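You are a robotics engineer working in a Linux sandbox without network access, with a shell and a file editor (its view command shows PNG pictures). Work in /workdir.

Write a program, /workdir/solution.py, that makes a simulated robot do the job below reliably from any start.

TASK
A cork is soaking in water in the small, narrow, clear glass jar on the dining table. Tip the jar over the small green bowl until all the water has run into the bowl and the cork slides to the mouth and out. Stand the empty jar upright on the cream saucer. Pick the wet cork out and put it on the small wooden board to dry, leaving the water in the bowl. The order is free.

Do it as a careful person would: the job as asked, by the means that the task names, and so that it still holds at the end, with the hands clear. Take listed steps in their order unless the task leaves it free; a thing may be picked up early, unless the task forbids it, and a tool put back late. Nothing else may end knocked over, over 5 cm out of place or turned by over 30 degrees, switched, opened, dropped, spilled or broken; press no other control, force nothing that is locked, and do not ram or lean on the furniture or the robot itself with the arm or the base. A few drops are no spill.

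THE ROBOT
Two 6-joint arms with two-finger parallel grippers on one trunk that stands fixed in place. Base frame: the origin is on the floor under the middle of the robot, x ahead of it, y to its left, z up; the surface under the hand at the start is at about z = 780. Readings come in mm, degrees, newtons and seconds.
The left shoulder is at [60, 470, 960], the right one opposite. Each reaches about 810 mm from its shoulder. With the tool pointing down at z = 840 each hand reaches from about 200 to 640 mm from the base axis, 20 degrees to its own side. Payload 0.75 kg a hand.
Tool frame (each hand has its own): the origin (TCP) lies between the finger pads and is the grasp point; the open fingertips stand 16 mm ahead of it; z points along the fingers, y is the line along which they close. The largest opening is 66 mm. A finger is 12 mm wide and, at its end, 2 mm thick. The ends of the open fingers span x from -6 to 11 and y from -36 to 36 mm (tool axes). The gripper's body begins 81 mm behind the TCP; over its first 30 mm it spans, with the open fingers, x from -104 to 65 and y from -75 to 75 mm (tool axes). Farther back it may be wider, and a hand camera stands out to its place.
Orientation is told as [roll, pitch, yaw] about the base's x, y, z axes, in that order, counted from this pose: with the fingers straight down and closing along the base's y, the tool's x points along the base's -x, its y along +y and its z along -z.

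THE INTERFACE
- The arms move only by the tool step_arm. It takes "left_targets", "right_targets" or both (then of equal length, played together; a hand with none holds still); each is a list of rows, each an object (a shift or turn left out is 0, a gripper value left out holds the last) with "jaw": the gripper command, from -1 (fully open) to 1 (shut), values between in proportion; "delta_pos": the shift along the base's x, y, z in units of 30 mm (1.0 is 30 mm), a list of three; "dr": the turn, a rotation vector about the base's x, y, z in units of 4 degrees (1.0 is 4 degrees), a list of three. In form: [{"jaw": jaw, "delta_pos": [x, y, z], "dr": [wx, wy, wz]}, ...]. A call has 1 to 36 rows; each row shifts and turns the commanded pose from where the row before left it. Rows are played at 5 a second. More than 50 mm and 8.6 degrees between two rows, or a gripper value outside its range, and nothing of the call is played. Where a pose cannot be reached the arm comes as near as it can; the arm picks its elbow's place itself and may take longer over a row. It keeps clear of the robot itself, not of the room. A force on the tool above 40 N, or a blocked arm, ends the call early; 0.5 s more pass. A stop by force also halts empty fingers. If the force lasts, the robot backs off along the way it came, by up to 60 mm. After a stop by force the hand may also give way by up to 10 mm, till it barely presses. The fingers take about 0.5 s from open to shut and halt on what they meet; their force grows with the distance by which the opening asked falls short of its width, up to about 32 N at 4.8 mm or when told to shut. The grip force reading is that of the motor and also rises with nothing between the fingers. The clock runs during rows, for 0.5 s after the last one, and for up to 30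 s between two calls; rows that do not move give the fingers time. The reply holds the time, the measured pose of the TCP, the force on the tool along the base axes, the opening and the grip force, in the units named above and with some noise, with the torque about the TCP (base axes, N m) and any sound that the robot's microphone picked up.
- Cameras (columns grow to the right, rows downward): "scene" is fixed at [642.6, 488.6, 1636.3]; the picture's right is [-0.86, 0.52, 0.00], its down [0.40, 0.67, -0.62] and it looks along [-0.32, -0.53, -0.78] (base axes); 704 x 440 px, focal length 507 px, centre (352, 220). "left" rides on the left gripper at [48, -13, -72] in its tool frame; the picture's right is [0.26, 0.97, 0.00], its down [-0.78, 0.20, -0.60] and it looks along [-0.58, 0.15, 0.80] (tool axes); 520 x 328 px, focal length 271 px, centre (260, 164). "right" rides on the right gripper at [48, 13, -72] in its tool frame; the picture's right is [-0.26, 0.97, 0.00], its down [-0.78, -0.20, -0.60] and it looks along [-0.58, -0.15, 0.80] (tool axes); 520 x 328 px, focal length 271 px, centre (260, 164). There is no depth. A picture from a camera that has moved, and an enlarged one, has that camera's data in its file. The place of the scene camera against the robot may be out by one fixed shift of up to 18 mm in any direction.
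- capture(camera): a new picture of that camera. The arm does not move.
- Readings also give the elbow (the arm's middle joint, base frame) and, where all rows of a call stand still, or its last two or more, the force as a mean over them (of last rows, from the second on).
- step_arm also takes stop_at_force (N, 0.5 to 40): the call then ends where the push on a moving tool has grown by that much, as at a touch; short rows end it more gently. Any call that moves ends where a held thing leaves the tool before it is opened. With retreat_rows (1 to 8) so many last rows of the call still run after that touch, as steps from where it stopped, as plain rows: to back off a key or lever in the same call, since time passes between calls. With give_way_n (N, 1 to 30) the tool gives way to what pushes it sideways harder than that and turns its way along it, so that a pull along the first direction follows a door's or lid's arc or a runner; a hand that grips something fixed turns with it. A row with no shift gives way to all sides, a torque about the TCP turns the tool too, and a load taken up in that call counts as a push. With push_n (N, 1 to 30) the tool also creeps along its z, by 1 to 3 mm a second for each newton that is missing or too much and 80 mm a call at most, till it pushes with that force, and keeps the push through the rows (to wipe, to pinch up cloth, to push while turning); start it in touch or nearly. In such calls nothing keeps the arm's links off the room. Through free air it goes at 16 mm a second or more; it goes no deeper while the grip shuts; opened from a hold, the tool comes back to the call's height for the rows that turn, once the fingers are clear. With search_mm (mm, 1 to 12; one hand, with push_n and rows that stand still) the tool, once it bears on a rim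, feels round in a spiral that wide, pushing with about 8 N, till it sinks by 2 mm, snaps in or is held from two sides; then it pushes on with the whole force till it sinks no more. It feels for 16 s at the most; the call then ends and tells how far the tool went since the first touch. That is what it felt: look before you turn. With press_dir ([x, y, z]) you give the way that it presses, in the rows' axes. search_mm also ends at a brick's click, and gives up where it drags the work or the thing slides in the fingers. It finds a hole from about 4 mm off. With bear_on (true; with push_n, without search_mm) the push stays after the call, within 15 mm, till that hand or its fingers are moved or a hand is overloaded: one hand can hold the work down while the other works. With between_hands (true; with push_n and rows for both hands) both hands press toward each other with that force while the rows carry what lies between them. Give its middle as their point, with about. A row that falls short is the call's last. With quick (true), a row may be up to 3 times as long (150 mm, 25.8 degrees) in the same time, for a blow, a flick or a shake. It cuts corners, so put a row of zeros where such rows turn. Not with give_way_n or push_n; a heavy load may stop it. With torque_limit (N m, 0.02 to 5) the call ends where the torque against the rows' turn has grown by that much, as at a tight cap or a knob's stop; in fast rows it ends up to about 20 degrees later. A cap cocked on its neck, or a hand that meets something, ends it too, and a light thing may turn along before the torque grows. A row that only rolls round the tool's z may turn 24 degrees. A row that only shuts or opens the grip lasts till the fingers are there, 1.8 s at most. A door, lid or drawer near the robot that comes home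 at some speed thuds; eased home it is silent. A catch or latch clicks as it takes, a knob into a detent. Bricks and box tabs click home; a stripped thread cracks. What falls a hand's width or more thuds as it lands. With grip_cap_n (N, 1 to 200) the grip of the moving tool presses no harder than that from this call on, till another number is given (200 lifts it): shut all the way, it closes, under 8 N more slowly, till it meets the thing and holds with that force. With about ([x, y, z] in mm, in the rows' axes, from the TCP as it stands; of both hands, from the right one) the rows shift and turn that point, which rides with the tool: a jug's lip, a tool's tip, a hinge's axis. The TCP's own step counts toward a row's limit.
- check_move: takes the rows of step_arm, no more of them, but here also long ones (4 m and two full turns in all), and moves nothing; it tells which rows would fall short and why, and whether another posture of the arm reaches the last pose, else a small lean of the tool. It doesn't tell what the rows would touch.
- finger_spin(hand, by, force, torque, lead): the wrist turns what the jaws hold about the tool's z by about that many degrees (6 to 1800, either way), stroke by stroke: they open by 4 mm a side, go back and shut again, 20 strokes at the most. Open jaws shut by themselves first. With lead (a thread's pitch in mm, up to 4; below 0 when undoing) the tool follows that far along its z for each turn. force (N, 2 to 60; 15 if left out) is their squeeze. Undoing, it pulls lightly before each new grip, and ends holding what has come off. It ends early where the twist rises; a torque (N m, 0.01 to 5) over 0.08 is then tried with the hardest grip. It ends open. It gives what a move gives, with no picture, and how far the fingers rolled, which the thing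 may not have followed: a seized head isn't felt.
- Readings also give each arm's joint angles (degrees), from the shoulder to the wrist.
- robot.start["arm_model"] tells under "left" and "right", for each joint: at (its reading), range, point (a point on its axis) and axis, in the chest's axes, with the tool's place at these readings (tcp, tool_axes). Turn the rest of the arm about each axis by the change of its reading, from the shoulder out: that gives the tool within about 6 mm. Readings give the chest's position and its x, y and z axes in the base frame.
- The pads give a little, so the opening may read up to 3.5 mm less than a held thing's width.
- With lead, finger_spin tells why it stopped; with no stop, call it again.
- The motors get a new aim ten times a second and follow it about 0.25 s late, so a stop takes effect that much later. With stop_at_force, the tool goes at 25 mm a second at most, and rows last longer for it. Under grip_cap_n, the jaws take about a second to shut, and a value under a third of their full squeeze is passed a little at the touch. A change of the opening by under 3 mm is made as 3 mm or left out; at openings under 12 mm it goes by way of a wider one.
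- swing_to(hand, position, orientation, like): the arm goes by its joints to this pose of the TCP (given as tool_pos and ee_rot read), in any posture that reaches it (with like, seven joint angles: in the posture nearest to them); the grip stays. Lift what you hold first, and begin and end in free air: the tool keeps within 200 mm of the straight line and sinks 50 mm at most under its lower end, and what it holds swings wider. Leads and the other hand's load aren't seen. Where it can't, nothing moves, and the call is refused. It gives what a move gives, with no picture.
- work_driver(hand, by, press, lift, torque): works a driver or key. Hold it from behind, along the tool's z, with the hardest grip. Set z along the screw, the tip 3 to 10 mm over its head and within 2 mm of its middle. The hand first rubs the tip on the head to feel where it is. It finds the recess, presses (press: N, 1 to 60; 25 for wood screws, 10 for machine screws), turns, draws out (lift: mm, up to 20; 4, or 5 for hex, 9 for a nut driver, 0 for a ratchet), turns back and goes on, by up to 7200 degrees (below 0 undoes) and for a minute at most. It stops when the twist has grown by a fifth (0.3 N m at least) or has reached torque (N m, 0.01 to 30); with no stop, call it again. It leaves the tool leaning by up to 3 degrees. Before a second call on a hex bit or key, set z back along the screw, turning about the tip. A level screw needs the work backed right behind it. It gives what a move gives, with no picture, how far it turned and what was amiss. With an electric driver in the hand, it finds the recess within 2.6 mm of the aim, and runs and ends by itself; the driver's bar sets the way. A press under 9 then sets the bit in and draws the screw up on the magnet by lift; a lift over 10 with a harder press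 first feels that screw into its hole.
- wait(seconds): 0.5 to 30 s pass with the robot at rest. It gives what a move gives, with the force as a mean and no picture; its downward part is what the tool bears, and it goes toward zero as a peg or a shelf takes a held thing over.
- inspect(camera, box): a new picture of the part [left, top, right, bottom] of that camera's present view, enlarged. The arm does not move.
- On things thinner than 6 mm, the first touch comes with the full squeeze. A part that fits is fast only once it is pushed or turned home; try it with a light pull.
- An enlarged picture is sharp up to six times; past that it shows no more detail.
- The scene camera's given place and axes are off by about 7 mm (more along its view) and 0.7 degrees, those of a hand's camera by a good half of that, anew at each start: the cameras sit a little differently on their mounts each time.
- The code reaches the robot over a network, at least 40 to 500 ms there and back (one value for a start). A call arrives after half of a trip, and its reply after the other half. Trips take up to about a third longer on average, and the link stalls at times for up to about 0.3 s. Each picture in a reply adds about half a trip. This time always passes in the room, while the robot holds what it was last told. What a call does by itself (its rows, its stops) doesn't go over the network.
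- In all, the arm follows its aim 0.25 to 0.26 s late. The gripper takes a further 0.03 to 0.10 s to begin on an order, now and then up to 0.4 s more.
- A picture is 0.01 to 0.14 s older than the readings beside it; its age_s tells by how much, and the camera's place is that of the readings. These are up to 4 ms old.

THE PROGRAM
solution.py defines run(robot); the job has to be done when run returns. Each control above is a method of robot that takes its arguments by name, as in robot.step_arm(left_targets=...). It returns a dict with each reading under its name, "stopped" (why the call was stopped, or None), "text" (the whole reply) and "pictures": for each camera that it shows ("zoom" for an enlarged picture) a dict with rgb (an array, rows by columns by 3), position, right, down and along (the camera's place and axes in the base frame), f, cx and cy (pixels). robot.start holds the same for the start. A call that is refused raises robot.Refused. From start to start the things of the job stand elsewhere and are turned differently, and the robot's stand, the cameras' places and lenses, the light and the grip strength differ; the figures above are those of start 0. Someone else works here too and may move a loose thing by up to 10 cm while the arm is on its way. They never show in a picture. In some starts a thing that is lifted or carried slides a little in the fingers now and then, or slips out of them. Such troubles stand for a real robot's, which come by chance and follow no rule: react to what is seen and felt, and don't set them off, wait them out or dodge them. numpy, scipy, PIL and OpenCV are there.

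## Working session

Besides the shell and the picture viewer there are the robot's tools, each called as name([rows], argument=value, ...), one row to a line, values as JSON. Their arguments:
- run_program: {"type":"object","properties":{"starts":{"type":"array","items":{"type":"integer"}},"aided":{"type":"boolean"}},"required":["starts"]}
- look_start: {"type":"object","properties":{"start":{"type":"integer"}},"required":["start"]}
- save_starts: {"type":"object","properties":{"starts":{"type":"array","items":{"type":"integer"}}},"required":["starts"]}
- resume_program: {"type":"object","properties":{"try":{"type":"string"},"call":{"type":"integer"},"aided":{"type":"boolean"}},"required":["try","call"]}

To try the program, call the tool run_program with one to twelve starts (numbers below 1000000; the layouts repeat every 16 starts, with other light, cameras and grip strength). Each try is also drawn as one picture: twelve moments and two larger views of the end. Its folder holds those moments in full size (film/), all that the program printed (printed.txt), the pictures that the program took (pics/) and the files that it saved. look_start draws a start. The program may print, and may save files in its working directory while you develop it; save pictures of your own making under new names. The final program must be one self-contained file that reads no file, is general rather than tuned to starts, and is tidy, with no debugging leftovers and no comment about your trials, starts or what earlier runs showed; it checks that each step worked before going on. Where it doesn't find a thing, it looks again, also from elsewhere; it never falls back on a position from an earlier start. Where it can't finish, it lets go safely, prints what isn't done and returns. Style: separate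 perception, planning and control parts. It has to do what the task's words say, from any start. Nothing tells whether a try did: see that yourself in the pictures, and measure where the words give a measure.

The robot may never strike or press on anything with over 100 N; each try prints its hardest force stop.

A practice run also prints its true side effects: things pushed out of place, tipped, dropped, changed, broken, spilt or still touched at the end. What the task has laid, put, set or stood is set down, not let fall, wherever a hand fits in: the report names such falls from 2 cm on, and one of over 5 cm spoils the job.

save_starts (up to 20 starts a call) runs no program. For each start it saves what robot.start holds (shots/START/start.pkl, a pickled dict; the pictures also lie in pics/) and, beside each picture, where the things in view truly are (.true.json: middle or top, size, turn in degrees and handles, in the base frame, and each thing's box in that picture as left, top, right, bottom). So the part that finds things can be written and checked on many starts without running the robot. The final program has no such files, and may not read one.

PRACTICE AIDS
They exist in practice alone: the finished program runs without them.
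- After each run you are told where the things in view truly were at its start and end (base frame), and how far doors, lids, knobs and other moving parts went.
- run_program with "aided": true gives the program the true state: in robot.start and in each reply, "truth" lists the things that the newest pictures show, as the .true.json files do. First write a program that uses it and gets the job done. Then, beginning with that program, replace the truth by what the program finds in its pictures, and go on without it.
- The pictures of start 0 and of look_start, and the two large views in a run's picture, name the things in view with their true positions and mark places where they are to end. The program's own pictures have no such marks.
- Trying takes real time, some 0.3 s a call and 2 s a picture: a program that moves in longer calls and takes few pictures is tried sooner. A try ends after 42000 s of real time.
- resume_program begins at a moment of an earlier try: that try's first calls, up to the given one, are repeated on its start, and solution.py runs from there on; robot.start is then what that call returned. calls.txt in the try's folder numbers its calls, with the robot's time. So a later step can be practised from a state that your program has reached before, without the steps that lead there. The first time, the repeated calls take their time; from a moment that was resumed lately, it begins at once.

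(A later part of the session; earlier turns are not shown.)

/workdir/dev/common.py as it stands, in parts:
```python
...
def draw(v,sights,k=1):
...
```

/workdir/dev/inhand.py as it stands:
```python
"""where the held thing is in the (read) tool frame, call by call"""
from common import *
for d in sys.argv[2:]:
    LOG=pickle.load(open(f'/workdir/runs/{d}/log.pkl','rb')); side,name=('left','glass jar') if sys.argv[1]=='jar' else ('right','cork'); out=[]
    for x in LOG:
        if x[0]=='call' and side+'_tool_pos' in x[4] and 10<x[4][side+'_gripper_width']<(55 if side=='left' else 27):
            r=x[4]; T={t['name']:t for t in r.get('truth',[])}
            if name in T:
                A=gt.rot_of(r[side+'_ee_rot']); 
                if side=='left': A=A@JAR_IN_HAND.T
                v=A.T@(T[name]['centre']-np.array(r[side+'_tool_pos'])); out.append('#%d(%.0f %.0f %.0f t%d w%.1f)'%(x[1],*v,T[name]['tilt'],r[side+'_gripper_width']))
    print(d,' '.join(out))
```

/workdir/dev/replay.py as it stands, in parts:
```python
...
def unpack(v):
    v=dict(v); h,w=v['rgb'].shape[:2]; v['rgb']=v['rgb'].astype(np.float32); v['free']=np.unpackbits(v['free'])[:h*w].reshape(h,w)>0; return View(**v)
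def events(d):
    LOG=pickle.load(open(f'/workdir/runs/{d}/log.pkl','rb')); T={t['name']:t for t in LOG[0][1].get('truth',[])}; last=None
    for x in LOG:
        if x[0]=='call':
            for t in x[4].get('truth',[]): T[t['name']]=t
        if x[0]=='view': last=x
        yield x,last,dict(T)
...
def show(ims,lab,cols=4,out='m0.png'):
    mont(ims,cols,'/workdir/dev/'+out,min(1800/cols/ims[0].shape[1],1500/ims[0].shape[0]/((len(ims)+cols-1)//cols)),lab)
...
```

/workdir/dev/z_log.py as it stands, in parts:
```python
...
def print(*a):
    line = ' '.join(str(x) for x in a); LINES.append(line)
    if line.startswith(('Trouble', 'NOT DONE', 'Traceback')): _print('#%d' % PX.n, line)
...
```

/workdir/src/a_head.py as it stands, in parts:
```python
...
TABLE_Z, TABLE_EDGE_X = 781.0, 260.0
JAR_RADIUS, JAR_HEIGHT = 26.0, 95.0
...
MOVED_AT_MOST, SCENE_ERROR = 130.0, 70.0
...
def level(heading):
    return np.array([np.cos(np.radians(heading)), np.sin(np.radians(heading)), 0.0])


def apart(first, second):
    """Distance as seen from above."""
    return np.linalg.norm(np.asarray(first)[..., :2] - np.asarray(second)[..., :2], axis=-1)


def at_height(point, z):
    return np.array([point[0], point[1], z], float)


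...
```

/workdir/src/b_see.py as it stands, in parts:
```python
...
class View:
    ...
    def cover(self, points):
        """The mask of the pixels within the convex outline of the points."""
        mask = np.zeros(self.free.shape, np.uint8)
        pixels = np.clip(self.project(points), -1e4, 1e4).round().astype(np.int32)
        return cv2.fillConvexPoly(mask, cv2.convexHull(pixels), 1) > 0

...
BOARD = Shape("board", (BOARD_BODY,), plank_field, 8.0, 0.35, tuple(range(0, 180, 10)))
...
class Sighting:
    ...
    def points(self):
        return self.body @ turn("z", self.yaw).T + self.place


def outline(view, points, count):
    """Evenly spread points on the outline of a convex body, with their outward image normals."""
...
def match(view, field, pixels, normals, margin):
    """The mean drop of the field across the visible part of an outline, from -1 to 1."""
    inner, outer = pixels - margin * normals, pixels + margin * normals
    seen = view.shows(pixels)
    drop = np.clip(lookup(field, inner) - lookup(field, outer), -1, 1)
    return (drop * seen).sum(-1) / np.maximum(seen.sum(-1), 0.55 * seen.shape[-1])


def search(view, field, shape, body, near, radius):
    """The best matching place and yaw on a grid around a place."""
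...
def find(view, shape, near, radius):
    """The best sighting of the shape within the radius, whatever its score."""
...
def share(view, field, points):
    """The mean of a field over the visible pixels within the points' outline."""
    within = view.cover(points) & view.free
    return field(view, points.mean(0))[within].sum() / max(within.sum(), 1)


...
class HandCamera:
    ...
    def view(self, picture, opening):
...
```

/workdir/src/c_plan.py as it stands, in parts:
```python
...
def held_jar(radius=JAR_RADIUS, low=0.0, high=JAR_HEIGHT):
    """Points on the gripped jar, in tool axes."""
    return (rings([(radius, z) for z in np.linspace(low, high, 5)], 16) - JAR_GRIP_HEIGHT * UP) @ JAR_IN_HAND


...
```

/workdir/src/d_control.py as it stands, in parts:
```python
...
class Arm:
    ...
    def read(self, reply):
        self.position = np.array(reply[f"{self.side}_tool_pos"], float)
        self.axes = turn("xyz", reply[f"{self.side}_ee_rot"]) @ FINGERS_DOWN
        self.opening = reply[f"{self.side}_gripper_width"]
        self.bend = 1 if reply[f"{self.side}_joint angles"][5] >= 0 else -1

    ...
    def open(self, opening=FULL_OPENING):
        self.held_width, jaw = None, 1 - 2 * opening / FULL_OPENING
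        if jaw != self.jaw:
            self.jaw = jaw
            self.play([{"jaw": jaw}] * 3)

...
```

```bash
cd /workdir; for s in 18 19 20 23 24 25 29 30; do echo == $s; python - <<EOF
L=open('runs/010_start$s/log.txt').read().split('\n')
import re
idx=[i for i,l in enumerate(L) if re.search(r'jaw 2\d\.',l)][-1]
for l in L[idx-8:idx+1]:
    if 'true' not in l: print(l[:200])
EOF
done
```

```text
== 18
#54   find cork 0.64 b1 [428.1 -40.1 785.2] yaw 17 lean [-0.  0.] moved [-1.   0.2 -0. ] 0.04s
#55 r t=82.2 n=1 [429.7 -36.2 852.8] err [ 1.1  0.7 -0.1] dq [-0.1  0.   0.   0.1 -0.4  0.1] way -+-++- F [-17.9, -19.8, -0.5] w 40.0
#56 r t=83.5 n=3 [429.7 -36.2 828.2] err [ 0.  -0.7  1.3] dq [-0.1 -0.1 -0.1  0.1  0.3  0.1] way -++--- F [3.9, 3.8, 5.3] w 40.0
#57 r t=84.7 n=2 [429.7 -36.2 824.2] err [-0.7 -1.3 -0.3] dq [-0.1 -0.   0.1  0.1  0.3 -0. ] way -++--- F [-0.6, -0.5, 5.0] w 40.0
#58 r t=85.9 n=2 [429.7 -36.2 820.2] err [-0.2 -0.8  0.3] dq [-0.1 -0.1  0.1  0.1  0.1 -0. ] way -++--- F [3.2, 3.3, 5.6] w 40.0
#59 r t=87.0 n=2 [429.7 -36.2 816.2] err [-0.4 -0.8 -0.6] dq [-0.   0.1 -0.   0.1  0.3  0. ] way -++--- F [0.5, 0.9, 4.6] w 40.0
#60 r t=88.2 n=2 [429.7 -36.2 812.2] err [-0.2 -0.7  1. ] dq [-0.1 -0.1  0.   0.1  0.2  0. ] way -++--- F [0.7, 2.9, 5.7] w 39.9
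#61 jaw 22.1 13.0 [429.1, -37.4, 811.1]
== 19
#82 r t=144.8 n=2 [402.5 -44.3 855.9] err [-2.5 -1.4 -0.7] dq [ 0.2 -0.2  0.6 -0.1  0.1  0.4] way -+-+-+ F [-12.9, -15.8, 0.9] w 40.1
#83   find cork 0.86 b3 [405.1 -40.3 786.6] yaw 223 lean [-0.  0.] moved [-0.2  1.5  0. ] 0.21s
#84 r t=146.9 n=1 [403.3 -39.6 852.2] err [ 2.   0.7 -0.2] dq [-0.1  0.3 -0.5 -0.   0.   0.3] way -+-++- F [-13.9, -18.9, 0.0] w 40.1
#85 r t=148.8 n=4 [403.3 -39.6 823.4] err [-2.4 -3.2 -2.8] dq [-0.1 -0.   0.6  0.2  0.3 -0.4] way ++++-- F [-7.3, -9.0, 2.9] w 40.1
#86 r t=150.3 n=2 [403.3 -39.6 819.4] err [-2.5 -2.5 -1.2] dq [-0.1 -0.3  0.8  0.3  0.1 -0.4] way +++--+ F [3.1, 3.0, 4.9] w 40.1
#87 r t=151.8 n=2 [403.3 -39.6 815.4] err [-0.8  0.2  0.5] dq [ 0.  -0.2  0.3  0.2 -0.2 -0.3] way ++---+ F [-0.9, -2.1, 4.1] w 40.1
#88 r t=153.2 n=1 [403.3 -39.6 815.9] err [-0.9  0.1 -0.3] dq [ 0.  -0.2  0.4  0.2 -0.4 -0.3] way ++--++ F [-1.3, -2.6, 4.9] w 40.1
#89 jaw 21.4 13.1 [402.3, -39.5, 815.5]
== 20
#57   find cork 0.83 b3 [403.8 -60.4 790. ] yaw 163 lean [0. 0.] moved [ 0.9 -1.6 -0.1] 0.16s
#58 r t=91.8 n=1 [401.3 -58.9 859. ] err [-0.9 -1.2 -3.3] dq [-0.1  0.2  0.3  0.3 -0.  -0.8] way -+-+++ F [-14.7, -16.9, -0.3] w 40.0
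#59 r t=93.4 n=4 [401.3 -58.9 826.7] err [ 0.2 -0.9  0.7] dq [-0.1 -0.2  0.3  0.  -0.2  0.3] way -++--+ F [1.0, 0.4, 5.0] w 40.0
#60 r t=94.7 n=2 [401.3 -58.9 822.7] err [ 0.2 -1.   0.5] dq [-0.1 -0.1  0.1  0.1  0.2  0.5] way -+---- F [-11.7, -13.0, 2.0] w 40.0
#61 r t=95.9 n=2 [401.3 -58.9 818.7] err [ 0.2 -1.5 -0.2] dq [-0.1 -0.1  0.3 -0.  -0.1  0.6] way +++--- F [4.2, 4.8, 5.5] w 40.0
#62 r t=97.2 n=2 [401.3 -58.9 814.7] err [-0.  -1.3  0.2] dq [-0.1  0.  -0.  -0.   0.4  0.6] way ++---- F [-12.6, -15.8, 2.4] w 40.0
#63 r t=98.4 n=2 [401.3 -58.9 810.7] err [ 0.4 -0.1  1.2] dq [-0.  -0.1 -0.1 -0.1  0.1  0.7] way +++--- F [4.2, 4.6, 6.2] w 40.0
#64 jaw 21.5 12.3 [400.0, -59.1, 809.6]
== 23
#55 r t=83.9 n=2 [ 398.3 -102.8  855.1] err [-2.2 -1.5  0.6] dq [ 0.1 -0.3  0.5 -0.1  0.1 -0.3] way ++---- F [-11.7, -13.1, 1.6] w 39.9
#56   find cork 0.84 b3 [399.2 -99.2 785.8] yaw 243 lean [-0.  0.] moved [-0.8  0.3 -0. ] 0.25s
#57 r t=85.3 n=1 [ 400.  -101.5  852.7] err [-0.3  1.5 -2. ] dq [ 0.1  0.5 -0.5  0.   0.2  0.2] way -+---- F [-13.0, -14.5, 2.5] w 39.9
#58 r t=86.9 n=4 [ 400.  -101.5  822.6] err [0.6 0.8 0.7] dq [-0.   0.1 -0.3  0.   0.1  0.1] way -++--- F [1.7, 3.6, 5.3] w 39.9
#59 r t=88.1 n=2 [ 400.  -101.5  818.6] err [0.6 0.9 1.8] dq [-0.  -0.1 -0.2  0.1  0.1  0. ] way -++--- F [3.3, 4.0, 4.7] w 39.9
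#60 r t=89.3 n=2 [ 400.  -101.5  814.6] err [0.8 1.1 1.4] dq [-0.   0.1 -0.4  0.1  0.3 -0. ] way -++--- F [2.2, 3.5, 5.5] w 39.9
#61 r t=90.5 n=2 [ 400.  -101.5  810.6] err [0.8 0.8 1.6] dq [-0.1  0.  -0.4  0.1  0.3 -0.1] way -++--- F [2.1, 3.6, 5.8] w 39.9
#62 r t=91.7 n=2 [ 400.  -101.5  806.6] err [0.9 0.9 1.9] dq [-0.1  0.  -0.4  0.1  0.4 -0.1] way -++--- F [3.2, 3.2, 6.2] w 39.9
#63 jaw 21.7 15.5 [400.1, -101.4, 806.8]
== 24
#146   find cork 0.76 b2 [537.5 -98.5 784.5] yaw -0 lean [-0.  0.] moved [3.1 0.1 0.1] 0.04s
#147 r t=222.3 n=1 [541.6 -97.9 855.8] err [-0.8  1.9  0.3] dq [ 0.2  0.  -0.1  0.  -0.   0.2] way -+-++- F [-23.3, -17.1, -1.2] w 40.0
#148 r t=224.1 n=4 [541.6 -97.9 827.5] err [-0.4 -0.3  0.3] dq [-0.  -0.1  0.2  0.1 -0.1 -0.2] way -+++-- F [4.7, 5.2, 6.5] w 40.0
#149 r t=225.5 n=2 [541.6 -97.9 823.5] err [-1.3 -1.1 -1.4] dq [-0.   0.1  0.  -0.   0.4 -0.1] way -++--+ F [-3.7, -1.3, 3.1] w 40.0
#150 r t=226.9 n=2 [541.6 -97.9 819.5] err [-0.5 -0.9  0.2] dq [-0.  -0.  -0.1 -0.   0.4 -0.1] way -++--+ F [0.9, 0.2, 4.1] w 40.0
#151 r t=228.3 n=2 [541.6 -97.9 815.5] err [-0.1 -0.6  1. ] dq [-0.   0.  -0.3 -0.   0.6 -0.1] way -++--+ F [2.3, 1.5, 5.1] w 40.0
#152 r t=229.7 n=2 [541.6 -97.9 811.5] err [-0.1 -0.7  0. ] dq [-0.1  0.2 -0.4  0.1  0.7 -0.2] way -++--+ F [-2.6, -2.0, 6.9] w 40.0
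#153 jaw 21.5 14.4 [542.0, -98.3, 810.4]
== 25
#56   find cork 0.88 b3 [495.3 -27.8 787.1] yaw 186 lean [-0.  0.] moved [ 0.4 -0.6  0. ] 0.24s
#57 r t=98.3 n=1 [498.  -28.2 849.6] err [-1.6 -0.4 -0.2] dq [ 0.2 -0.4  0.9 -0.5 -0.6  0.4] way -+--++ F [-15.8, -15.5, 1.5] w 40.0
#58 r t=99.8 n=3 [498.  -28.2 823.8] err [ 1.6 -0.   0.1] dq [-0.2  0.2 -0.3  0.3 -0.  -0.3] way -+++-- F [-0.1, 1.0, 5.3] w 40.0
#59 r t=101.1 n=2 [498.  -28.2 819.8] err [ 1.4 -0.5  0.6] dq [-0.2  0.1 -0.4  0.1  0.3 -0.1] way +++--+ F [1.1, 1.9, 4.9] w 40.0
#60 r t=102.4 n=2 [498.  -28.2 815.8] err [ 1.5 -0.2  1.7] dq [-0.1  0.1 -0.6  0.1  0.5 -0.1] way +++--+ F [-1.8, -2.2, 6.2] w 39.8
#61 r t=103.7 n=2 [498.  -28.2 811.8] err [1.9 0.1 3.2] dq [-0.2  0.  -0.6  0.2  0.5 -0.2] way +++--+ F [1.0, 1.0, 6.0] w 39.8
#62 r t=104.8 n=1 [498.  -28.2 815. ] err [ 1.8 -0.   0.1] dq [-0.2  0.2 -0.5  0.2  0.1 -0.2] way +-+--+ F [6.0, 4.6, -4.6] w 39.8
#63 jaw 21.9 13.0 [499.6, -27.9, 815.8]
== 29
#52 r t=86.7 n=2 [ 357.7 -136.3  857.1] err [ 0.1 -1.5  1.6] dq [-0.3 -0.3  0.2  0.3  0.2 -0.6] way +++--+ F [3.3, 1.5, 6.1] w 40.0
#53   find cork 0.74 b3 [ 356.1 -132.8  787.9] yaw 279 lean [-0. -0.] moved [-0.9 -0.2  0. ] 0.28s
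#54 r t=88.1 n=1 [ 358.8 -134.5  855.7] err [-1.  -0.2 -0.5] dq [ 0.2 -0.2  0.5 -0.2 -0.5  0.1] way ++---+ F [-8.6, -10.8, 3.5] w 40.0
#55 r t=89.8 n=4 [ 358.8 -134.5  824.6] err [-1.4  0.3 -0.3] dq [ 0.2  0.1 -0.1 -0.2  0.3  0.3] way -+++-- F [1.6, 1.9, 6.2] w 40.0
#56 r t=91.0 n=2 [ 358.8 -134.5  820.6] err [-1.2  0.  -0.8] dq [ 0.2  0.1 -0.1 -0.1  0.3  0.3] way -+++-- F [-0.4, -0.2, 4.2] w 40.0
#57 r t=92.2 n=2 [ 358.8 -134.5  816.6] err [-1.2  0.4 -0.5] dq [ 0.2  0.1 -0.  -0.1  0.2  0.3] way -+++-- F [1.6, 2.5, 6.0] w 40.0
#58 r t=93.4 n=2 [ 358.8 -134.5  812.6] err [-1.3 -0.1 -1.2] dq [ 0.2  0.1  0.  -0.2  0.1  0.3] way -+++-- F [1.2, 2.0, 4.9] w 40.0
#59 r t=94.7 n=2 [ 358.8 -134.5  808.6] err [-0.9  0.5 -1.3] dq [ 0.2  0.2 -0.1 -0.1  0.1  0.3] way -+++-- F [0.7, 2.4, 5.3] w 40.0
#60 jaw 22.1 12.4 [357.2, -135.0, 806.4]
== 30
#55   find cork 0.60 b3 [ 412.5 -154.9  787.8] yaw 289 lean [-0. -0.] moved [-1.  -0.5  0. ] 0.24s
#56 r t=114.1 n=1 [ 410.3 -152.1  854.9] err [ 0.7 -1.4 -1.4] dq [-0.2 -0.1  0.4  0.2 -0.5 -0.4] way +++--+ F [0.9, 0.7, 5.6] w 40.1
#57 r t=116.1 n=4 [ 410.3 -152.1  824.5] err [-0.3  0.5  1.1] dq [-0.  -0.3  0.2  0.2 -0.3 -0.2] way +++--+ F [4.0, 1.3, 5.0] w 40.1
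#58 r t=117.7 n=2 [ 410.3 -152.1  820.5] err [-0.2  1.1  2. ] dq [ 0.  -0.1 -0.3  0.3  0.4 -0.2] way ++---+ F [-9.9, -11.0, 1.4] w 40.1
#59 r t=119.3 n=2 [ 410.3 -152.1  816.5] err [-1.4  0.4 -0.1] dq [ 0.1 -0.   0.1  0.2  0.1  0.4] way +++--+ F [-5.5, -5.7, 3.3] w 40.1
#60 r t=120.9 n=2 [ 410.3 -152.1  812.5] err [-1.8  0.8  0.9] dq [ 0.2 -0.1 -0.1  0.1  0.4  0.4] way +++--- F [0.2, -0.6, 4.0] w 40.1
#61 r t=122.5 n=2 [ 410.3 -152.1  808.5] err [-1.2  1.1  0.6] dq [ 0.1 -0.  -0.1  0.2  0.3  0.4] way -++--- F [2.3, 1.9, 5.4] w 40.1
#62 jaw 21.5 12.8 [408.2, -152.1, 806.0]
```

```bash
cd /workdir/dev; cat > an_td.py <<'EOF'
import re,sys,glob
for d in sys.argv[1:]:
    L=open(f'/workdir/runs/{d}/log.txt').read().split('\n'); seq=[]; prev=None; z=''
    for l in L:
        m=re.match(r'#(\d+) (\w) t=\S+ n=(\d+) \[(.*?)\] err \[(.*?)\].* F \[(.*?)\] w (\S+)',l)
        if m:
            n,s,k,p,e,F,w=m.groups(); p=[float(x) for x in p.split()]; e=[float(x) for x in e.split()]; F=eval('['+F+']')
            if prev and k=='2' and abs(prev[0][0]-p[0])+abs(prev[0][1]-p[1])<.2 and 0<prev[0][2]-p[2]<4.1:
                if not seq: seq=['%s w%s'%(s,w),'(%.1f %.1f)'%(prev[1][2],prev[2][2])]
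                seq.append('(%.1f %.1f)'%(e[2],F[2]))
            elif seq: print(d,' '.join(seq)); seq=[]
            prev=(p,e,F)
EOF
python an_td.py $(ls ../runs | grep ^010) | sort -k2,3 -s
```

```text
010_start23 l w45.8 (0.5 5.6) (1.6 5.2) (2.4 5.8) (5.9 7.3)
010_start25 l w46.5 (0.2 6.6) (0.5 7.3) (-0.2 6.9) (-0.3 5.8) (-0.0 7.5) (-0.2 6.1) (-0.3 7.8) (1.6 6.4) (3.5 10.5)
010_start19 l w46.6 (-0.5 5.4) (-0.1 4.8) (-0.8 7.2) (-0.3 5.7) (-0.2 5.4) (-0.7 5.8) (0.1 6.2) (3.9 10.7)
010_start24 l w46.6 (0.5 6.8) (-0.2 5.8) (0.4 6.6) (0.0 4.0) (0.7 5.8) (4.4 9.8)
010_start24 l w46.6 (-1.9 5.2) (-1.4 5.2) (-0.3 5.5) (-0.1 5.5) (0.0 5.0) (-1.5 7.3) (1.6 7.4)
010_start24 l w46.6 (-0.8 3.4) (-1.1 5.2) (-1.2 5.7) (-1.2 5.6) (0.2 5.4) (-0.3 5.6) (3.4 9.7)
010_start24 l w46.6 (-0.3 5.7) (-0.4 5.3) (1.5 5.6) (0.1 5.9) (-0.3 5.4) (0.3 5.9) (2.4 8.6) (6.6 13.4)
010_start17 l w46.8 (-0.5 5.0) (-0.5 6.3) (-0.2 6.4) (-1.2 6.9) (0.9 8.3) (4.3 11.4)
010_start20 l w46.8 (1.1 4.3) (0.3 6.4) (0.6 6.2) (0.7 5.5) (0.7 6.4) (3.2 9.1) (6.5 11.1)
010_start22 l w46.8 (-0.3 5.1) (-0.7 5.9) (-0.5 5.2) (-0.4 5.8) (1.8 8.9) (4.8 10.7)
010_start26 l w46.8 (0.4 4.7) (-0.3 5.1) (-0.0 4.4) (-0.8 6.0) (-0.2 5.3) (0.5 5.8) (4.1 8.4)
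010_start29 l w46.8 (-1.3 4.1) (-1.6 5.8) (-0.3 5.0) (3.2 8.7)
010_start18 l w46.9 (0.8 4.8) (0.0 4.1) (0.1 5.2) (0.4 6.1) (0.8 6.4) (4.5 9.4)
010_start19 l w46.9 (0.3 5.2) (-1.1 5.5) (-0.9 5.7) (-1.0 5.6) (-1.0 5.7) (1.5 8.8) (5.5 11.3)
010_start22 l w47.0 (-0.8 5.3) (-0.8 5.4) (-0.7 5.3) (0.1 6.5) (0.8 7.3) (4.5 9.3)
010_start28 l w47.2 (0.4 5.3) (-0.7 5.2) (1.7 3.9) (1.1 5.7) (1.5 5.9) (4.7 8.2)
010_start30 l w47.3 (-0.6 4.9) (1.2 5.0) (1.9 4.9) (1.4 4.6) (1.0 4.2) (0.4 7.1) (4.0 8.7)
010_start26 r w21.1 (0.4 5.7) (0.8 5.6) (1.2 6.5) (1.0 5.4) (0.5 6.3) (0.4 6.3) (5.4 -0.9)
010_start23 r w21.3 (0.8 6.7) (-0.8 4.4) (0.6 5.7) (0.7 4.9) (0.5 4.1) (3.6 4.6)
010_start17 r w21.4 (-1.0 6.3) (0.2 5.8) (-0.1 6.5) (-0.4 5.7) (0.8 5.9) (2.1 8.5)
010_start18 r w21.4 (0.8 6.6) (0.8 6.2) (0.6 6.2) (0.3 4.9) (0.9 6.3) (0.8 8.3) (4.3 10.7)
010_start19 r w21.4 (-0.4 7.1) (-0.5 6.6) (-1.2 4.6) (0.5 1.8) (0.0 5.8) (0.9 4.5) (4.7 10.7)
010_start25 r w21.4 (1.7 6.4) (1.3 6.8) (1.1 6.7) (1.9 4.4) (1.0 7.0) (1.9 8.1) (5.3 13.9)
010_start20 r w21.5 (0.8 6.3) (0.2 5.9) (-0.4 5.3) (0.4 5.7) (0.8 5.8) (2.1 10.5) (4.5 14.5)
010_start24 r w21.5 (1.3 6.6) (1.0 6.0) (1.4 6.3) (1.8 6.0) (1.1 6.0) (4.4 14.4)
010_start30 r w21.5 (0.3 6.0) (0.1 5.4) (-0.9 5.0) (-1.1 4.5) (1.2 9.0) (4.6 12.6)
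010_start28 r w22.0 (-0.6 5.9) (-0.9 5.6) (-1.4 6.5) (-1.3 3.5) (1.1 8.9) (3.5 14.2)
010_start29 r w22.1 (-0.6 5.1) (0.1 5.6) (-0.0 4.5) (1.2 4.6) (2.0 6.0) (1.4 9.7) (5.6 9.6)
010_start17 r w39.8 (-0.5 3.7) (3.1 4.5)
010_start22 r w39.8 (0.8 5.4) (1.0 4.4) (2.2 4.5) (1.4 6.2) (5.4 7.4)
010_start26 r w39.8 (0.7 5.1) (1.4 4.8) (2.2 5.8) (2.3 7.4) (6.5 12.0)
010_start23 r w39.9 (0.7 5.3) (1.8 4.7) (1.4 5.5) (1.6 5.8) (1.9 6.2)
010_start18 r w40.0 (1.3 5.3) (-0.3 5.0) (0.3 5.6) (-0.6 4.6) (1.0 5.7)
010_start20 r w40.0 (0.7 5.0) (0.5 2.0) (-0.2 5.5) (0.2 2.4) (1.2 6.2)
010_start24 r w40.0 (0.3 6.5) (-1.4 3.1) (0.2 4.1) (1.0 5.1) (0.0 6.9)
010_start25 r w40.0 (0.1 5.3) (0.6 4.9) (1.7 6.2) (3.2 6.0)
010_start28 r w40.0 (1.2 4.7) (0.9 5.0) (0.8 5.6) (-0.2 3.8) (0.5 4.8)
010_start29 r w40.0 (-0.3 6.2) (-0.8 4.2) (-0.5 6.0) (-1.2 4.9) (-1.3 5.3)
010_start19 r w40.1 (-2.8 2.9) (-1.2 4.9) (0.5 4.1)
010_start30 r w40.1 (1.1 5.0) (2.0 1.4) (-0.1 3.3) (0.9 4.0) (0.6 5.4)
```

```bash
cd /workdir/dev; python inhand.py jar $(ls ../runs | grep ^010) 2>&1 | cut -c1-330; python - <<'EOF'
import json,glob,numpy as np
Z={}
for f in glob.glob('/workdir/shots/*/pics/000_scene.true.json'):
    for t in json.load(open(f))['things']:
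        Z.setdefault(t['name'],[]).append((t.get('centre') or t.get('top') or [0,0,0])+list(t.get('size',[0,0,0]))[:3])
for k,v in Z.items():
    try:
        v=np.array(v,float); print(k,len(v),v.min(0),v.max(0))
    except Exception as e: print(k,len(v),e)
EOF
```

```text
010_start17 #13(2 -15 -18 t0 w46.8) #14(3 -15 -17 t0 w46.8) #16(4 -13 -18 t1 w46.8) #18(9 13 -7 t114 w46.8) #19(1 20 -16 t140 w46.8) #20(3 -14 -18 t1 w46.8) #22(3 -14 -17 t3 w46.8) #27(2 -15 -18 t2 w46.8) #29(3 -16 -18 t2 w46.8) #30(2 -15 -17 t2 w46.8) #31(2 -15 -18 t2 w46.8) #32(2 -16 -18 t2 w46.8) #33(2 -16 -18 t2 w46.8) #34(2
010_start18 #13(-2 5 -19 t1 w47.1) #14(-2 5 -20 t1 w47.1) #16(-2 5 -18 t1 w47.1) #18(-2 5 -19 t1 w47.1) #19(-6 -1 -25 t114 w46.9) #20(-4 -5 -24 t139 w46.9) #21(-2 5 -19 t1 w46.9) #23(-3 6 -20 t1 w46.9) #28(-2 6 -20 t1 w46.9) #30(-2 5 -20 t1 w46.9) #31(-1 5 -20 t1 w46.9) #32(-1 5 -19 t1 w46.9) #33(-1 6 -19 t1 w46.9) #34(-2 6 -19 
010_start19 #13(-1 0 -20 t0 w46.9) #14(-0 0 -19 t1 w47.3) #16(-1 0 -20 t0 w47.3) #18(-1 -0 -19 t0 w47.3) #19(-1 1 -21 t112 w46.9) #20(-1 0 -20 t138 w46.9) #21(-0 -0 -20 t1 w46.9) #23(-1 -0 -20 t0 w46.9) #28(-0 1 -20 t0 w46.9) #30(-1 0 -20 t0 w46.9) #31(-0 -0 -20 t0 w46.9) #32(-0 0 -20 t0 w46.9) #33(-0 1 -20 t0 w46.9) #34(-1 -0 -
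010_start20 #13(-1 13 -19 t0 w47.0) #14(-1 13 -19 t1 w47.0) #16(-1 12 -18 t1 w47.0) #18(-1 11 -18 t2 w47.0) #20(-8 -11 -29 t112 w46.8) #21(-3 -18 -22 t138 w46.8) #22(-1 11 -18 t1 w46.8) #24(-1 13 -18 t2 w46.8) #28(-1 13 -18 t1 w46.8) #30(-1 13 -19 t1 w46.8) #32(-1 13 -18 t1 w46.8) #33(-1 14 -18 t1 w46.8) #34(-1 13 -17 t1 w46.8) 
010_start22 #12(-2 8 -17 t1 w47.0) #13(-3 9 -17 t1 w47.0) #15(-3 8 -17 t1 w47.0) #17(-8 -5 -27 t111 w47.0) #18(-3 -11 -22 t132 w46.8) #19(0 9 -16 t8 w46.8) #21(-0 10 -17 t8 w46.8) #26(0 9 -16 t8 w46.8) #28(1 9 -16 t8 w46.8) #29(1 10 -16 t8 w46.8) #30(1 10 -16 t8 w46.8) #31(1 10 -16 t8 w46.8) #32(1 9 -16 t8 w46.8) #33(1 10 -15 t7
010_start23 #14(-14 9 -20 t0 w46.5) #15(-16 10 -21 t1 w46.5) #17(-13 8 -20 t2 w46.2) #19(-12 7 -19 t2 w46.2) #21(-19 2 -31 t108 w45.8) #22(-20 -3 -33 t132 w45.8) #23(-9 7 -21 t11 w45.8) #25(-10 12 -20 t12 w45.8) #29(-10 10 -20 t12 w45.8) #31(-9 10 -20 t12 w45.8) #33(-9 10 -19 t12 w45.8) #34(-8 9 -19 t12 w45.8) #35(-9 9 -18 t12 w
010_start24 #17(-1 3 -24 t1 w46.6) #18(-1 3 -24 t1 w46.6) #20(-2 2 -23 t1 w46.6) #22(-1 2 -23 t1 w46.6) #23(-3 -1 -24 t92 w46.6) #24(0 -4 -21 t138 w46.6) #25(-2 2 -25 t45 w46.6) #26(-0 2 -22 t1 w46.6) #28(-1 2 -23 t0 w46.6) #33(-2 2 -24 t1 w46.6) #35(-1 4 -24 t1 w46.6) #36(-1 3 -24 t1 w46.6) #37(-1 4 -24 t1 w46.6) #38(-1 3 -24 t
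010_start25 #12(-4 8 -13 t0 w46.5) #13(-3 6 -14 t1 w46.5) #15(-1 6 -14 t0 w46.5) #17(-1 -5 -16 t112 w46.5) #18(3 -6 -10 t135 w46.5) #19(-1 5 -12 t3 w46.5) #21(-3 6 -11 t3 w46.5) #26(-4 6 -11 t2 w46.5) #28(-4 6 -10 t2 w46.5) #29(-3 6 -11 t2 w46.5) #30(-3 6 -10 t2 w46.5) #31(-3 7 -10 t2 w46.5) #32(-3 7 -10 t2 w46.5) #33(-3 7 -10 t
010_start26 #12(-5 -10 -14 t1 w46.8) #13(-4 -9 -14 t1 w46.8) #15(-2 -10 -14 t1 w46.8) #17(-3 11 -10 t115 w46.8) #18(-8 13 -17 t141 w46.8) #19(-3 -9 -14 t1 w46.8) #21(-4 -8 -14 t1 w46.8) #25(-4 -8 -14 t1 w46.8) #27(-4 -8 -14 t1 w46.8) #29(-4 -9 -14 t1 w46.8) #30(-4 -9 -14 t1 w46.8) #31(-4 -9 -14 t1 w46.8) #32(-4 -9 -15 t1 w46.8) 
010_start28 #13(-1 -7 -22 t1 w47.2) #14(-1 -6 -21 t2 w47.2) #16(-1 -6 -23 t1 w47.2) #18(3 5 -15 t114 w47.2) #19(-1 10 -20 t139 w47.2) #20(-1 -6 -22 t2 w47.2) #22(-1 -7 -21 t0 w47.2) #26(-1 -7 -20 t1 w47.2) #28(-1 -7 -20 t1 w47.2) #30(-1 -7 -21 t1 w47.2) #31(-2 -8 -20 t0 w47.2) #32(-1 -8 -20 t0 w47.2) #33(-2 -7 -20 t1 w47.2) #34(
010_start29 #13(-3 14 -21 t1 w47.0) #14(-4 14 -22 t1 w47.0) #16(-4 13 -20 t1 w47.0) #18(-3 12 -19 t1 w47.0) #19(-8 -12 -28 t112 w46.8) #20(-2 -18 -21 t137 w46.8) #21(-1 12 -21 t8 w46.8) #23(-0 14 -26 t10 w46.8) #27(-0 14 -26 t11 w46.8) #29(-0 14 -25 t11 w46.8) #31(0 15 -25 t11 w46.8) #32(-0 15 -25 t11 w46.8) #33(1 15 -25 t11 w46
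010_start30 #13(9 8 -23 t0 w47.5) #14(10 7 -22 t1 w47.5) #16(7 8 -22 t1 w47.5) #18(7 8 -21 t2 w47.5) #19(8 -13 -26 t110 w47.3) #20(16 -17 -16 t133 w47.3) #21(9 8 -21 t1 w47.3) #23(9 7 -24 t1 w47.3) #28(8 6 -24 t0 w47.3) #30(8 8 -24 t1 w47.3) #31(8 9 -24 t1 w47.3) #32(8 8 -24 t1 w47.3) #33(8 9 -24 t1 w47.3) #34(8 8 -24 t1 w47.3) 
glass jar 56 [420.  20. 828.  52.  52.  95.] [520. 120. 828.  52.  52.  95.]
bowl 56 [ 354. -142.  811.  140.  133.   61.] [555. -22. 812. 140. 133.  61.]
saucer 56 [420. 180. 789. 150. 150.  17.] [520. 280. 789. 150. 150.  17.]
wooden board 56 [ 420. -330.  791.  160.  150.   20.] [ 520. -230.  791.  160.  150.   20.]
cork 10 [420.  20. 808.  23.  23.  40.] [470. 120. 813.  23.  23.  40.]
```

```bash
cd /workdir/dev; cat > t_injar.py <<'EOF'
from replay import *
ims=[];lab=[]
for d in sys.argv[1:]:
    out=[]
    for x,last,T in events(d):
        if x[0]=='view' and x[2]=='left' and x[6]:
            v=unpack(x[3]); A=x[4][1]; inj=apart(T['cork']['centre'],T['glass jar']['centre'])<20 and T['cork']['centre'][2]>T['glass jar']['centre'][2]-50
            s=share(v,cork_field,held_jar(JAR_RADIUS-5,5,40)@A.T+v.pivot)
            over=apart(x[4][0],T['saucer']['centre'])<40
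            out.append('#%d %s%s %.2f'%(x[1],'CORK' if inj else '-','/S' if over else '',s))
    print(d,' | '.join(out))
EOF
python t_injar.py $(ls ../runs | grep ^010)
```

```text
010_start17 #15 CORK 0.44 | #17 CORK 0.46 | #21 - 0.33 | #23 -/S 0.09 | #24 -/S 0.09 | #25 -/S 0.09 | #26 -/S 0.09 | #28 -/S 0.09
010_start18 #15 CORK 0.45 | #17 CORK 0.44 | #22 - 0.20 | #24 -/S 0.14 | #25 -/S 0.14 | #26 -/S 0.14 | #27 -/S 0.14 | #29 -/S 0.09
010_start19 #15 CORK 0.49 | #17 CORK 0.45 | #22 - 0.19 | #24 -/S 0.05 | #25 -/S 0.05 | #26 -/S 0.05 | #27 -/S 0.05 | #29 -/S 0.05 | #52 -/S 0.05 | #54 -/S 0.05 | #56 -/S 0.04
010_start20 #15 CORK 0.42 | #17 CORK 0.44 | #19 CORK 0.42 | #23 - 0.20 | #25 -/S 0.15 | #26 -/S 0.15 | #27 -/S 0.15 | #29 -/S 0.14 | #31 -/S 0.13
010_start22 #14 CORK 0.43 | #16 CORK 0.51 | #20 - 0.30 | #22 -/S 0.06 | #23 -/S 0.06 | #24 -/S 0.06 | #25 -/S 0.06 | #27 -/S 0.06 | #49 -/S 0.04 | #51 -/S 0.07 | #53 -/S 0.06 | #81 -/S 0.07 | #83 -/S 0.05 | #85 -/S 0.06
010_start23 #16 CORK 0.62 | #18 CORK 0.50 | #20 CORK 0.49 | #24 - 0.13 | #26 -/S 0.07 | #27 -/S 0.07 | #28 -/S 0.07 | #30 -/S 0.06 | #32 -/S 0.04
010_start24 #19 CORK 0.53 | #21 CORK 0.56 | #27 - 0.25 | #29 -/S 0.04 | #30 -/S 0.04 | #31 -/S 0.04 | #32 -/S 0.04 | #34 -/S 0.04 | #55 -/S 0.02 | #57 -/S 0.03 | #59 -/S 0.03 | #88 -/S 0.02 | #90 -/S 0.03 | #92 -/S 0.04 | #115 -/S 0.03 | #117 -/S 0.04 | #119 -/S 0.03
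010_start25 #14 CORK 0.58 | #16 CORK 0.59 | #20 - 0.33 | #22 -/S 0.05 | #23 -/S 0.05 | #24 -/S 0.05 | #25 -/S 0.05 | #27 -/S 0.03
010_start26 #14 CORK 0.50 | #16 CORK 0.45 | #20 - 0.08 | #22 -/S 0.04 | #23 -/S 0.04 | #24 -/S 0.04 | #26 -/S 0.04 | #28 -/S 0.04
010_start28 #15 CORK 0.46 | #17 CORK 0.58 | #21 - 0.37 | #23 -/S 0.06 | #24 -/S 0.06 | #25 -/S 0.06 | #27 -/S 0.08 | #29 -/S 0.08
010_start29 #15 CORK 0.52 | #17 CORK 0.48 | #22 - 0.20 | #24 -/S 0.15 | #25 -/S 0.15 | #26 -/S 0.15 | #28 -/S 0.10 | #30 -/S 0.10
010_start30 #15 CORK 0.38 | #17 CORK 0.36 | #22 - 0.20 | #24 -/S 0.12 | #25 -/S 0.12 | #26 -/S 0.12 | #27 -/S 0.12 | #29 -/S 0.12
```

```bash
cd /workdir; python - <<'EOF'
import re
p='src/b_see.py'; s=open(p).read()
s=s.replace('''    """The mean of a field over the visible pixels within the points' outline."""
    within = view.cover(points) & view.free
    return field(view, points.mean(0))[within].sum() / max(within.sum(), 1)''','''    """Of the visible pixels within the points' outline, the part where a field is high."""
    within = view.cover(points) & view.free
    return (field(view, points.mean(0))[within] > 0.6).sum() / max(within.sum(), 1)''')
s=re.sub(r'HELD_JAR = .*\n','',s)
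open(p,'w').write(s)
EOF
cd dev; python t_injar.py $(ls ../runs | grep ^010); cat > t_pl.py <<'EOF'
from replay import *
for d in sys.argv[1:]:
    for x,last,T in events(d):
        if x[0]=='share' and x[2]=='plank_field':
            v=unpack(last[3]); print(d,'%.2f'%x[4],'%.2f'%share(v,plank_field,x[3]),['%.2f'%share(v,plank_field,x[3]+k*level(h)) for k in (45,70) for h in (0,90,180,270)])
EOF
python t_pl.py $(ls ../runs | grep ^010)
```

```text
010_start17 #15 CORK 0.33 | #17 CORK 0.36 | #21 - 0.05 | #23 -/S 0.03 | #24 -/S 0.03 | #25 -/S 0.03 | #26 -/S 0.03 | #28 -/S 0.04
010_start18 #15 CORK 0.34 | #17 CORK 0.33 | #22 - 0.00 | #24 -/S 0.06 | #25 -/S 0.06 | #26 -/S 0.06 | #27 -/S 0.06 | #29 -/S 0.04
010_start19 #15 CORK 0.44 | #17 CORK 0.43 | #22 - 0.00 | #24 -/S 0.03 | #25 -/S 0.03 | #26 -/S 0.03 | #27 -/S 0.03 | #29 -/S 0.03 | #52 -/S 0.03 | #54 -/S 0.03 | #56 -/S 0.03
010_start20 #15 CORK 0.34 | #17 CORK 0.35 | #19 CORK 0.34 | #23 - 0.00 | #25 -/S 0.06 | #26 -/S 0.06 | #27 -/S 0.06 | #29 -/S 0.06 | #31 -/S 0.05
010_start22 #14 CORK 0.32 | #16 CORK 0.41 | #20 - 0.00 | #22 -/S 0.05 | #23 -/S 0.05 | #24 -/S 0.05 | #25 -/S 0.05 | #27 -/S 0.04 | #49 -/S 0.00 | #51 -/S 0.02 | #53 -/S 0.02 | #81 -/S 0.04 | #83 -/S 0.03 | #85 -/S 0.04
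010_start23 #16 CORK 0.62 | #18 CORK 0.41 | #20 CORK 0.41 | #24 - 0.00 | #26 -/S 0.05 | #27 -/S 0.05 | #28 -/S 0.05 | #30 -/S 0.04 | #32 -/S 0.02
010_start24 #19 CORK 0.48 | #21 CORK 0.50 | #27 - 0.00 | #29 -/S 0.02 | #30 -/S 0.02 | #31 -/S 0.02 | #32 -/S 0.02 | #34 -/S 0.03 | #55 -/S 0.02 | #57 -/S 0.02 | #59 -/S 0.02 | #88 -/S 0.02 | #90 -/S 0.02 | #92 -/S 0.03 | #115 -/S 0.02 | #117 -/S 0.03 | #119 -/S 0.02
010_start25 #14 CORK 0.58 | #16 CORK 0.56 | #20 - 0.00 | #22 -/S 0.04 | #23 -/S 0.04 | #24 -/S 0.04 | #25 -/S 0.04 | #27 -/S 0.02
010_start26 #14 CORK 0.46 | #16 CORK 0.45 | #20 - 0.00 | #22 -/S 0.03 | #23 -/S 0.03 | #24 -/S 0.03 | #26 -/S 0.02 | #28 -/S 0.03
010_start28 #15 CORK 0.37 | #17 CORK 0.49 | #21 - 0.07 | #23 -/S 0.04 | #24 -/S 0.04 | #25 -/S 0.04 | #27 -/S 0.03 | #29 -/S 0.03
010_start29 #15 CORK 0.45 | #17 CORK 0.42 | #22 - 0.00 | #24 -/S 0.07 | #25 -/S 0.07 | #26 -/S 0.07 | #28 -/S 0.05 | #30 -/S 0.04
010_start30 #15 CORK 0.32 | #17 CORK 0.31 | #22 - 0.01 | #24 -/S 0.04 | #25 -/S 0.04 | #26 -/S 0.04 | #27 -/S 0.04 | #29 -/S 0.04
010_start17 0.99 1.00 ['0.95', '0.92', '1.00', '0.86', '0.68', '0.68', '1.00', '0.62']
010_start18 0.97 0.98 ['0.91', '0.77', '1.00', '0.95', '0.76', '0.49', '1.00', '0.68']
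010_start19 0.99 1.00 ['0.99', '0.93', '1.00', '0.95', '0.90', '0.68', '1.00', '0.75']
010_start20 0.97 1.00 ['0.97', '0.96', '1.00', '0.92', '0.93', '0.81', '0.97', '0.87']
010_start23 0.98 1.00 ['1.00', '0.96', '0.96', '0.99', '0.83', '0.79', '0.83', '0.93']
010_start24 0.99 1.00 ['0.99', '0.89', '1.00', '0.99', '0.99', '0.65', '1.00', '0.84']
010_start25 0.89 0.90 ['0.71', '0.79', '1.00', '0.85', '0.56', '0.63', '1.00', '0.62']
010_start26 0.90 0.89 ['0.73', '0.94', '0.99', '0.84', '0.70', '0.74', '1.00', '0.74']
010_start28 0.90 0.92 ['0.88', '0.89', '0.96', '0.80', '0.79', '0.71', '1.00', '0.57']
010_start29 0.96 0.97 ['0.91', '0.70', '0.80', '1.00', '0.65', '0.40', '0.53', '1.00']
010_start30 0.91 0.86 ['0.88', '0.53', '0.72', '0.97', '0.67', '0.23', '0.49', '1.00']
```

```bash
cd /workdir/dev; cat > t_pl.py <<'EOF'
from replay import *
ims=[];lab=[]
for d in sys.argv[1:]:
    for x,last,T in events(d):
        if x[0]=='share' and x[2]=='plank_field':
            v=unpack(last[3]); c=at_height(x[3].mean(0),TABLE_Z); out=[]
            for h in (0,90,180,270):
                s=find(v,BOARD,c+70*level(h),MOVED_AT_MOST); out.append('%.2f %s'%(s.score,(s.place-c).round()))
            print(d,out); ims.append(draw(v,[s])); lab.append(d)
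show(ims,lab)
EOF
python t_pl.py $(ls ../runs | grep ^010)
```

```text
010_start17 ['0.46 [32.  3.  1.]', '0.44 [32.  2.  1.]', '0.49 [-21.   5.   1.]', '0.49 [-22.   5.   1.]']
010_start18 ['0.47 [26. -5.  1.]', '0.44 [35. -7. -2.]', '0.41 [-26.  -8.   0.]', '0.44 [25. -6. -0.]']
010_start19 ['0.64 [ 2. -2.  1.]', '0.63 [ 2. -2.  1.]', '0.57 [ 4. -3.  2.]', '0.62 [ 2. -2.  1.]']
010_start20 ['0.45 [21.  8.  2.]', '0.43 [1. 6. 0.]', '0.43 [ 7.  9. 11.]', '0.41 [0. 5. 0.]']
010_start23 ['0.58 [-2.  7.  2.]', '0.60 [-3.  7.  2.]', '0.54 [-2.  7.  2.]', '0.54 [-3.  8.  2.]']
010_start24 ['0.41 [ 6. -2. -4.]', '0.42 [ 9. -2. -4.]', '0.42 [10. -4. -3.]', '0.40 [-1. -6.  4.]']
010_start25 ['0.55 [-1.  1.  1.]', '0.52 [40.  2.  1.]', '0.50 [38.  2.  1.]', '0.50 [43.  2.  1.]']
010_start26 ['0.37 [43.  1. -1.]', '0.36 [1. 6. 2.]', '0.34 [ 1.  4. -2.]', '0.34 [44.  1. -0.]']
010_start28 ['0.48 [14.  8.  5.]', '0.47 [32. 10. -5.]', '0.47 [-28.   4.  -5.]', '0.47 [31. 10. -5.]']
010_start29 ['0.35 [ -0. -50.   1.]', '0.36 [ 1. 22.  1.]', '0.36 [ -1. -50.   1.]', '0.40 [ -1. -44.  -9.]']
010_start30 ['0.45 [ 7. 20. -8.]', '0.41 [7. 9. 2.]', '0.44 [ 7. 24. -8.]', '0.40 [  7. -31.  -8.]']
```

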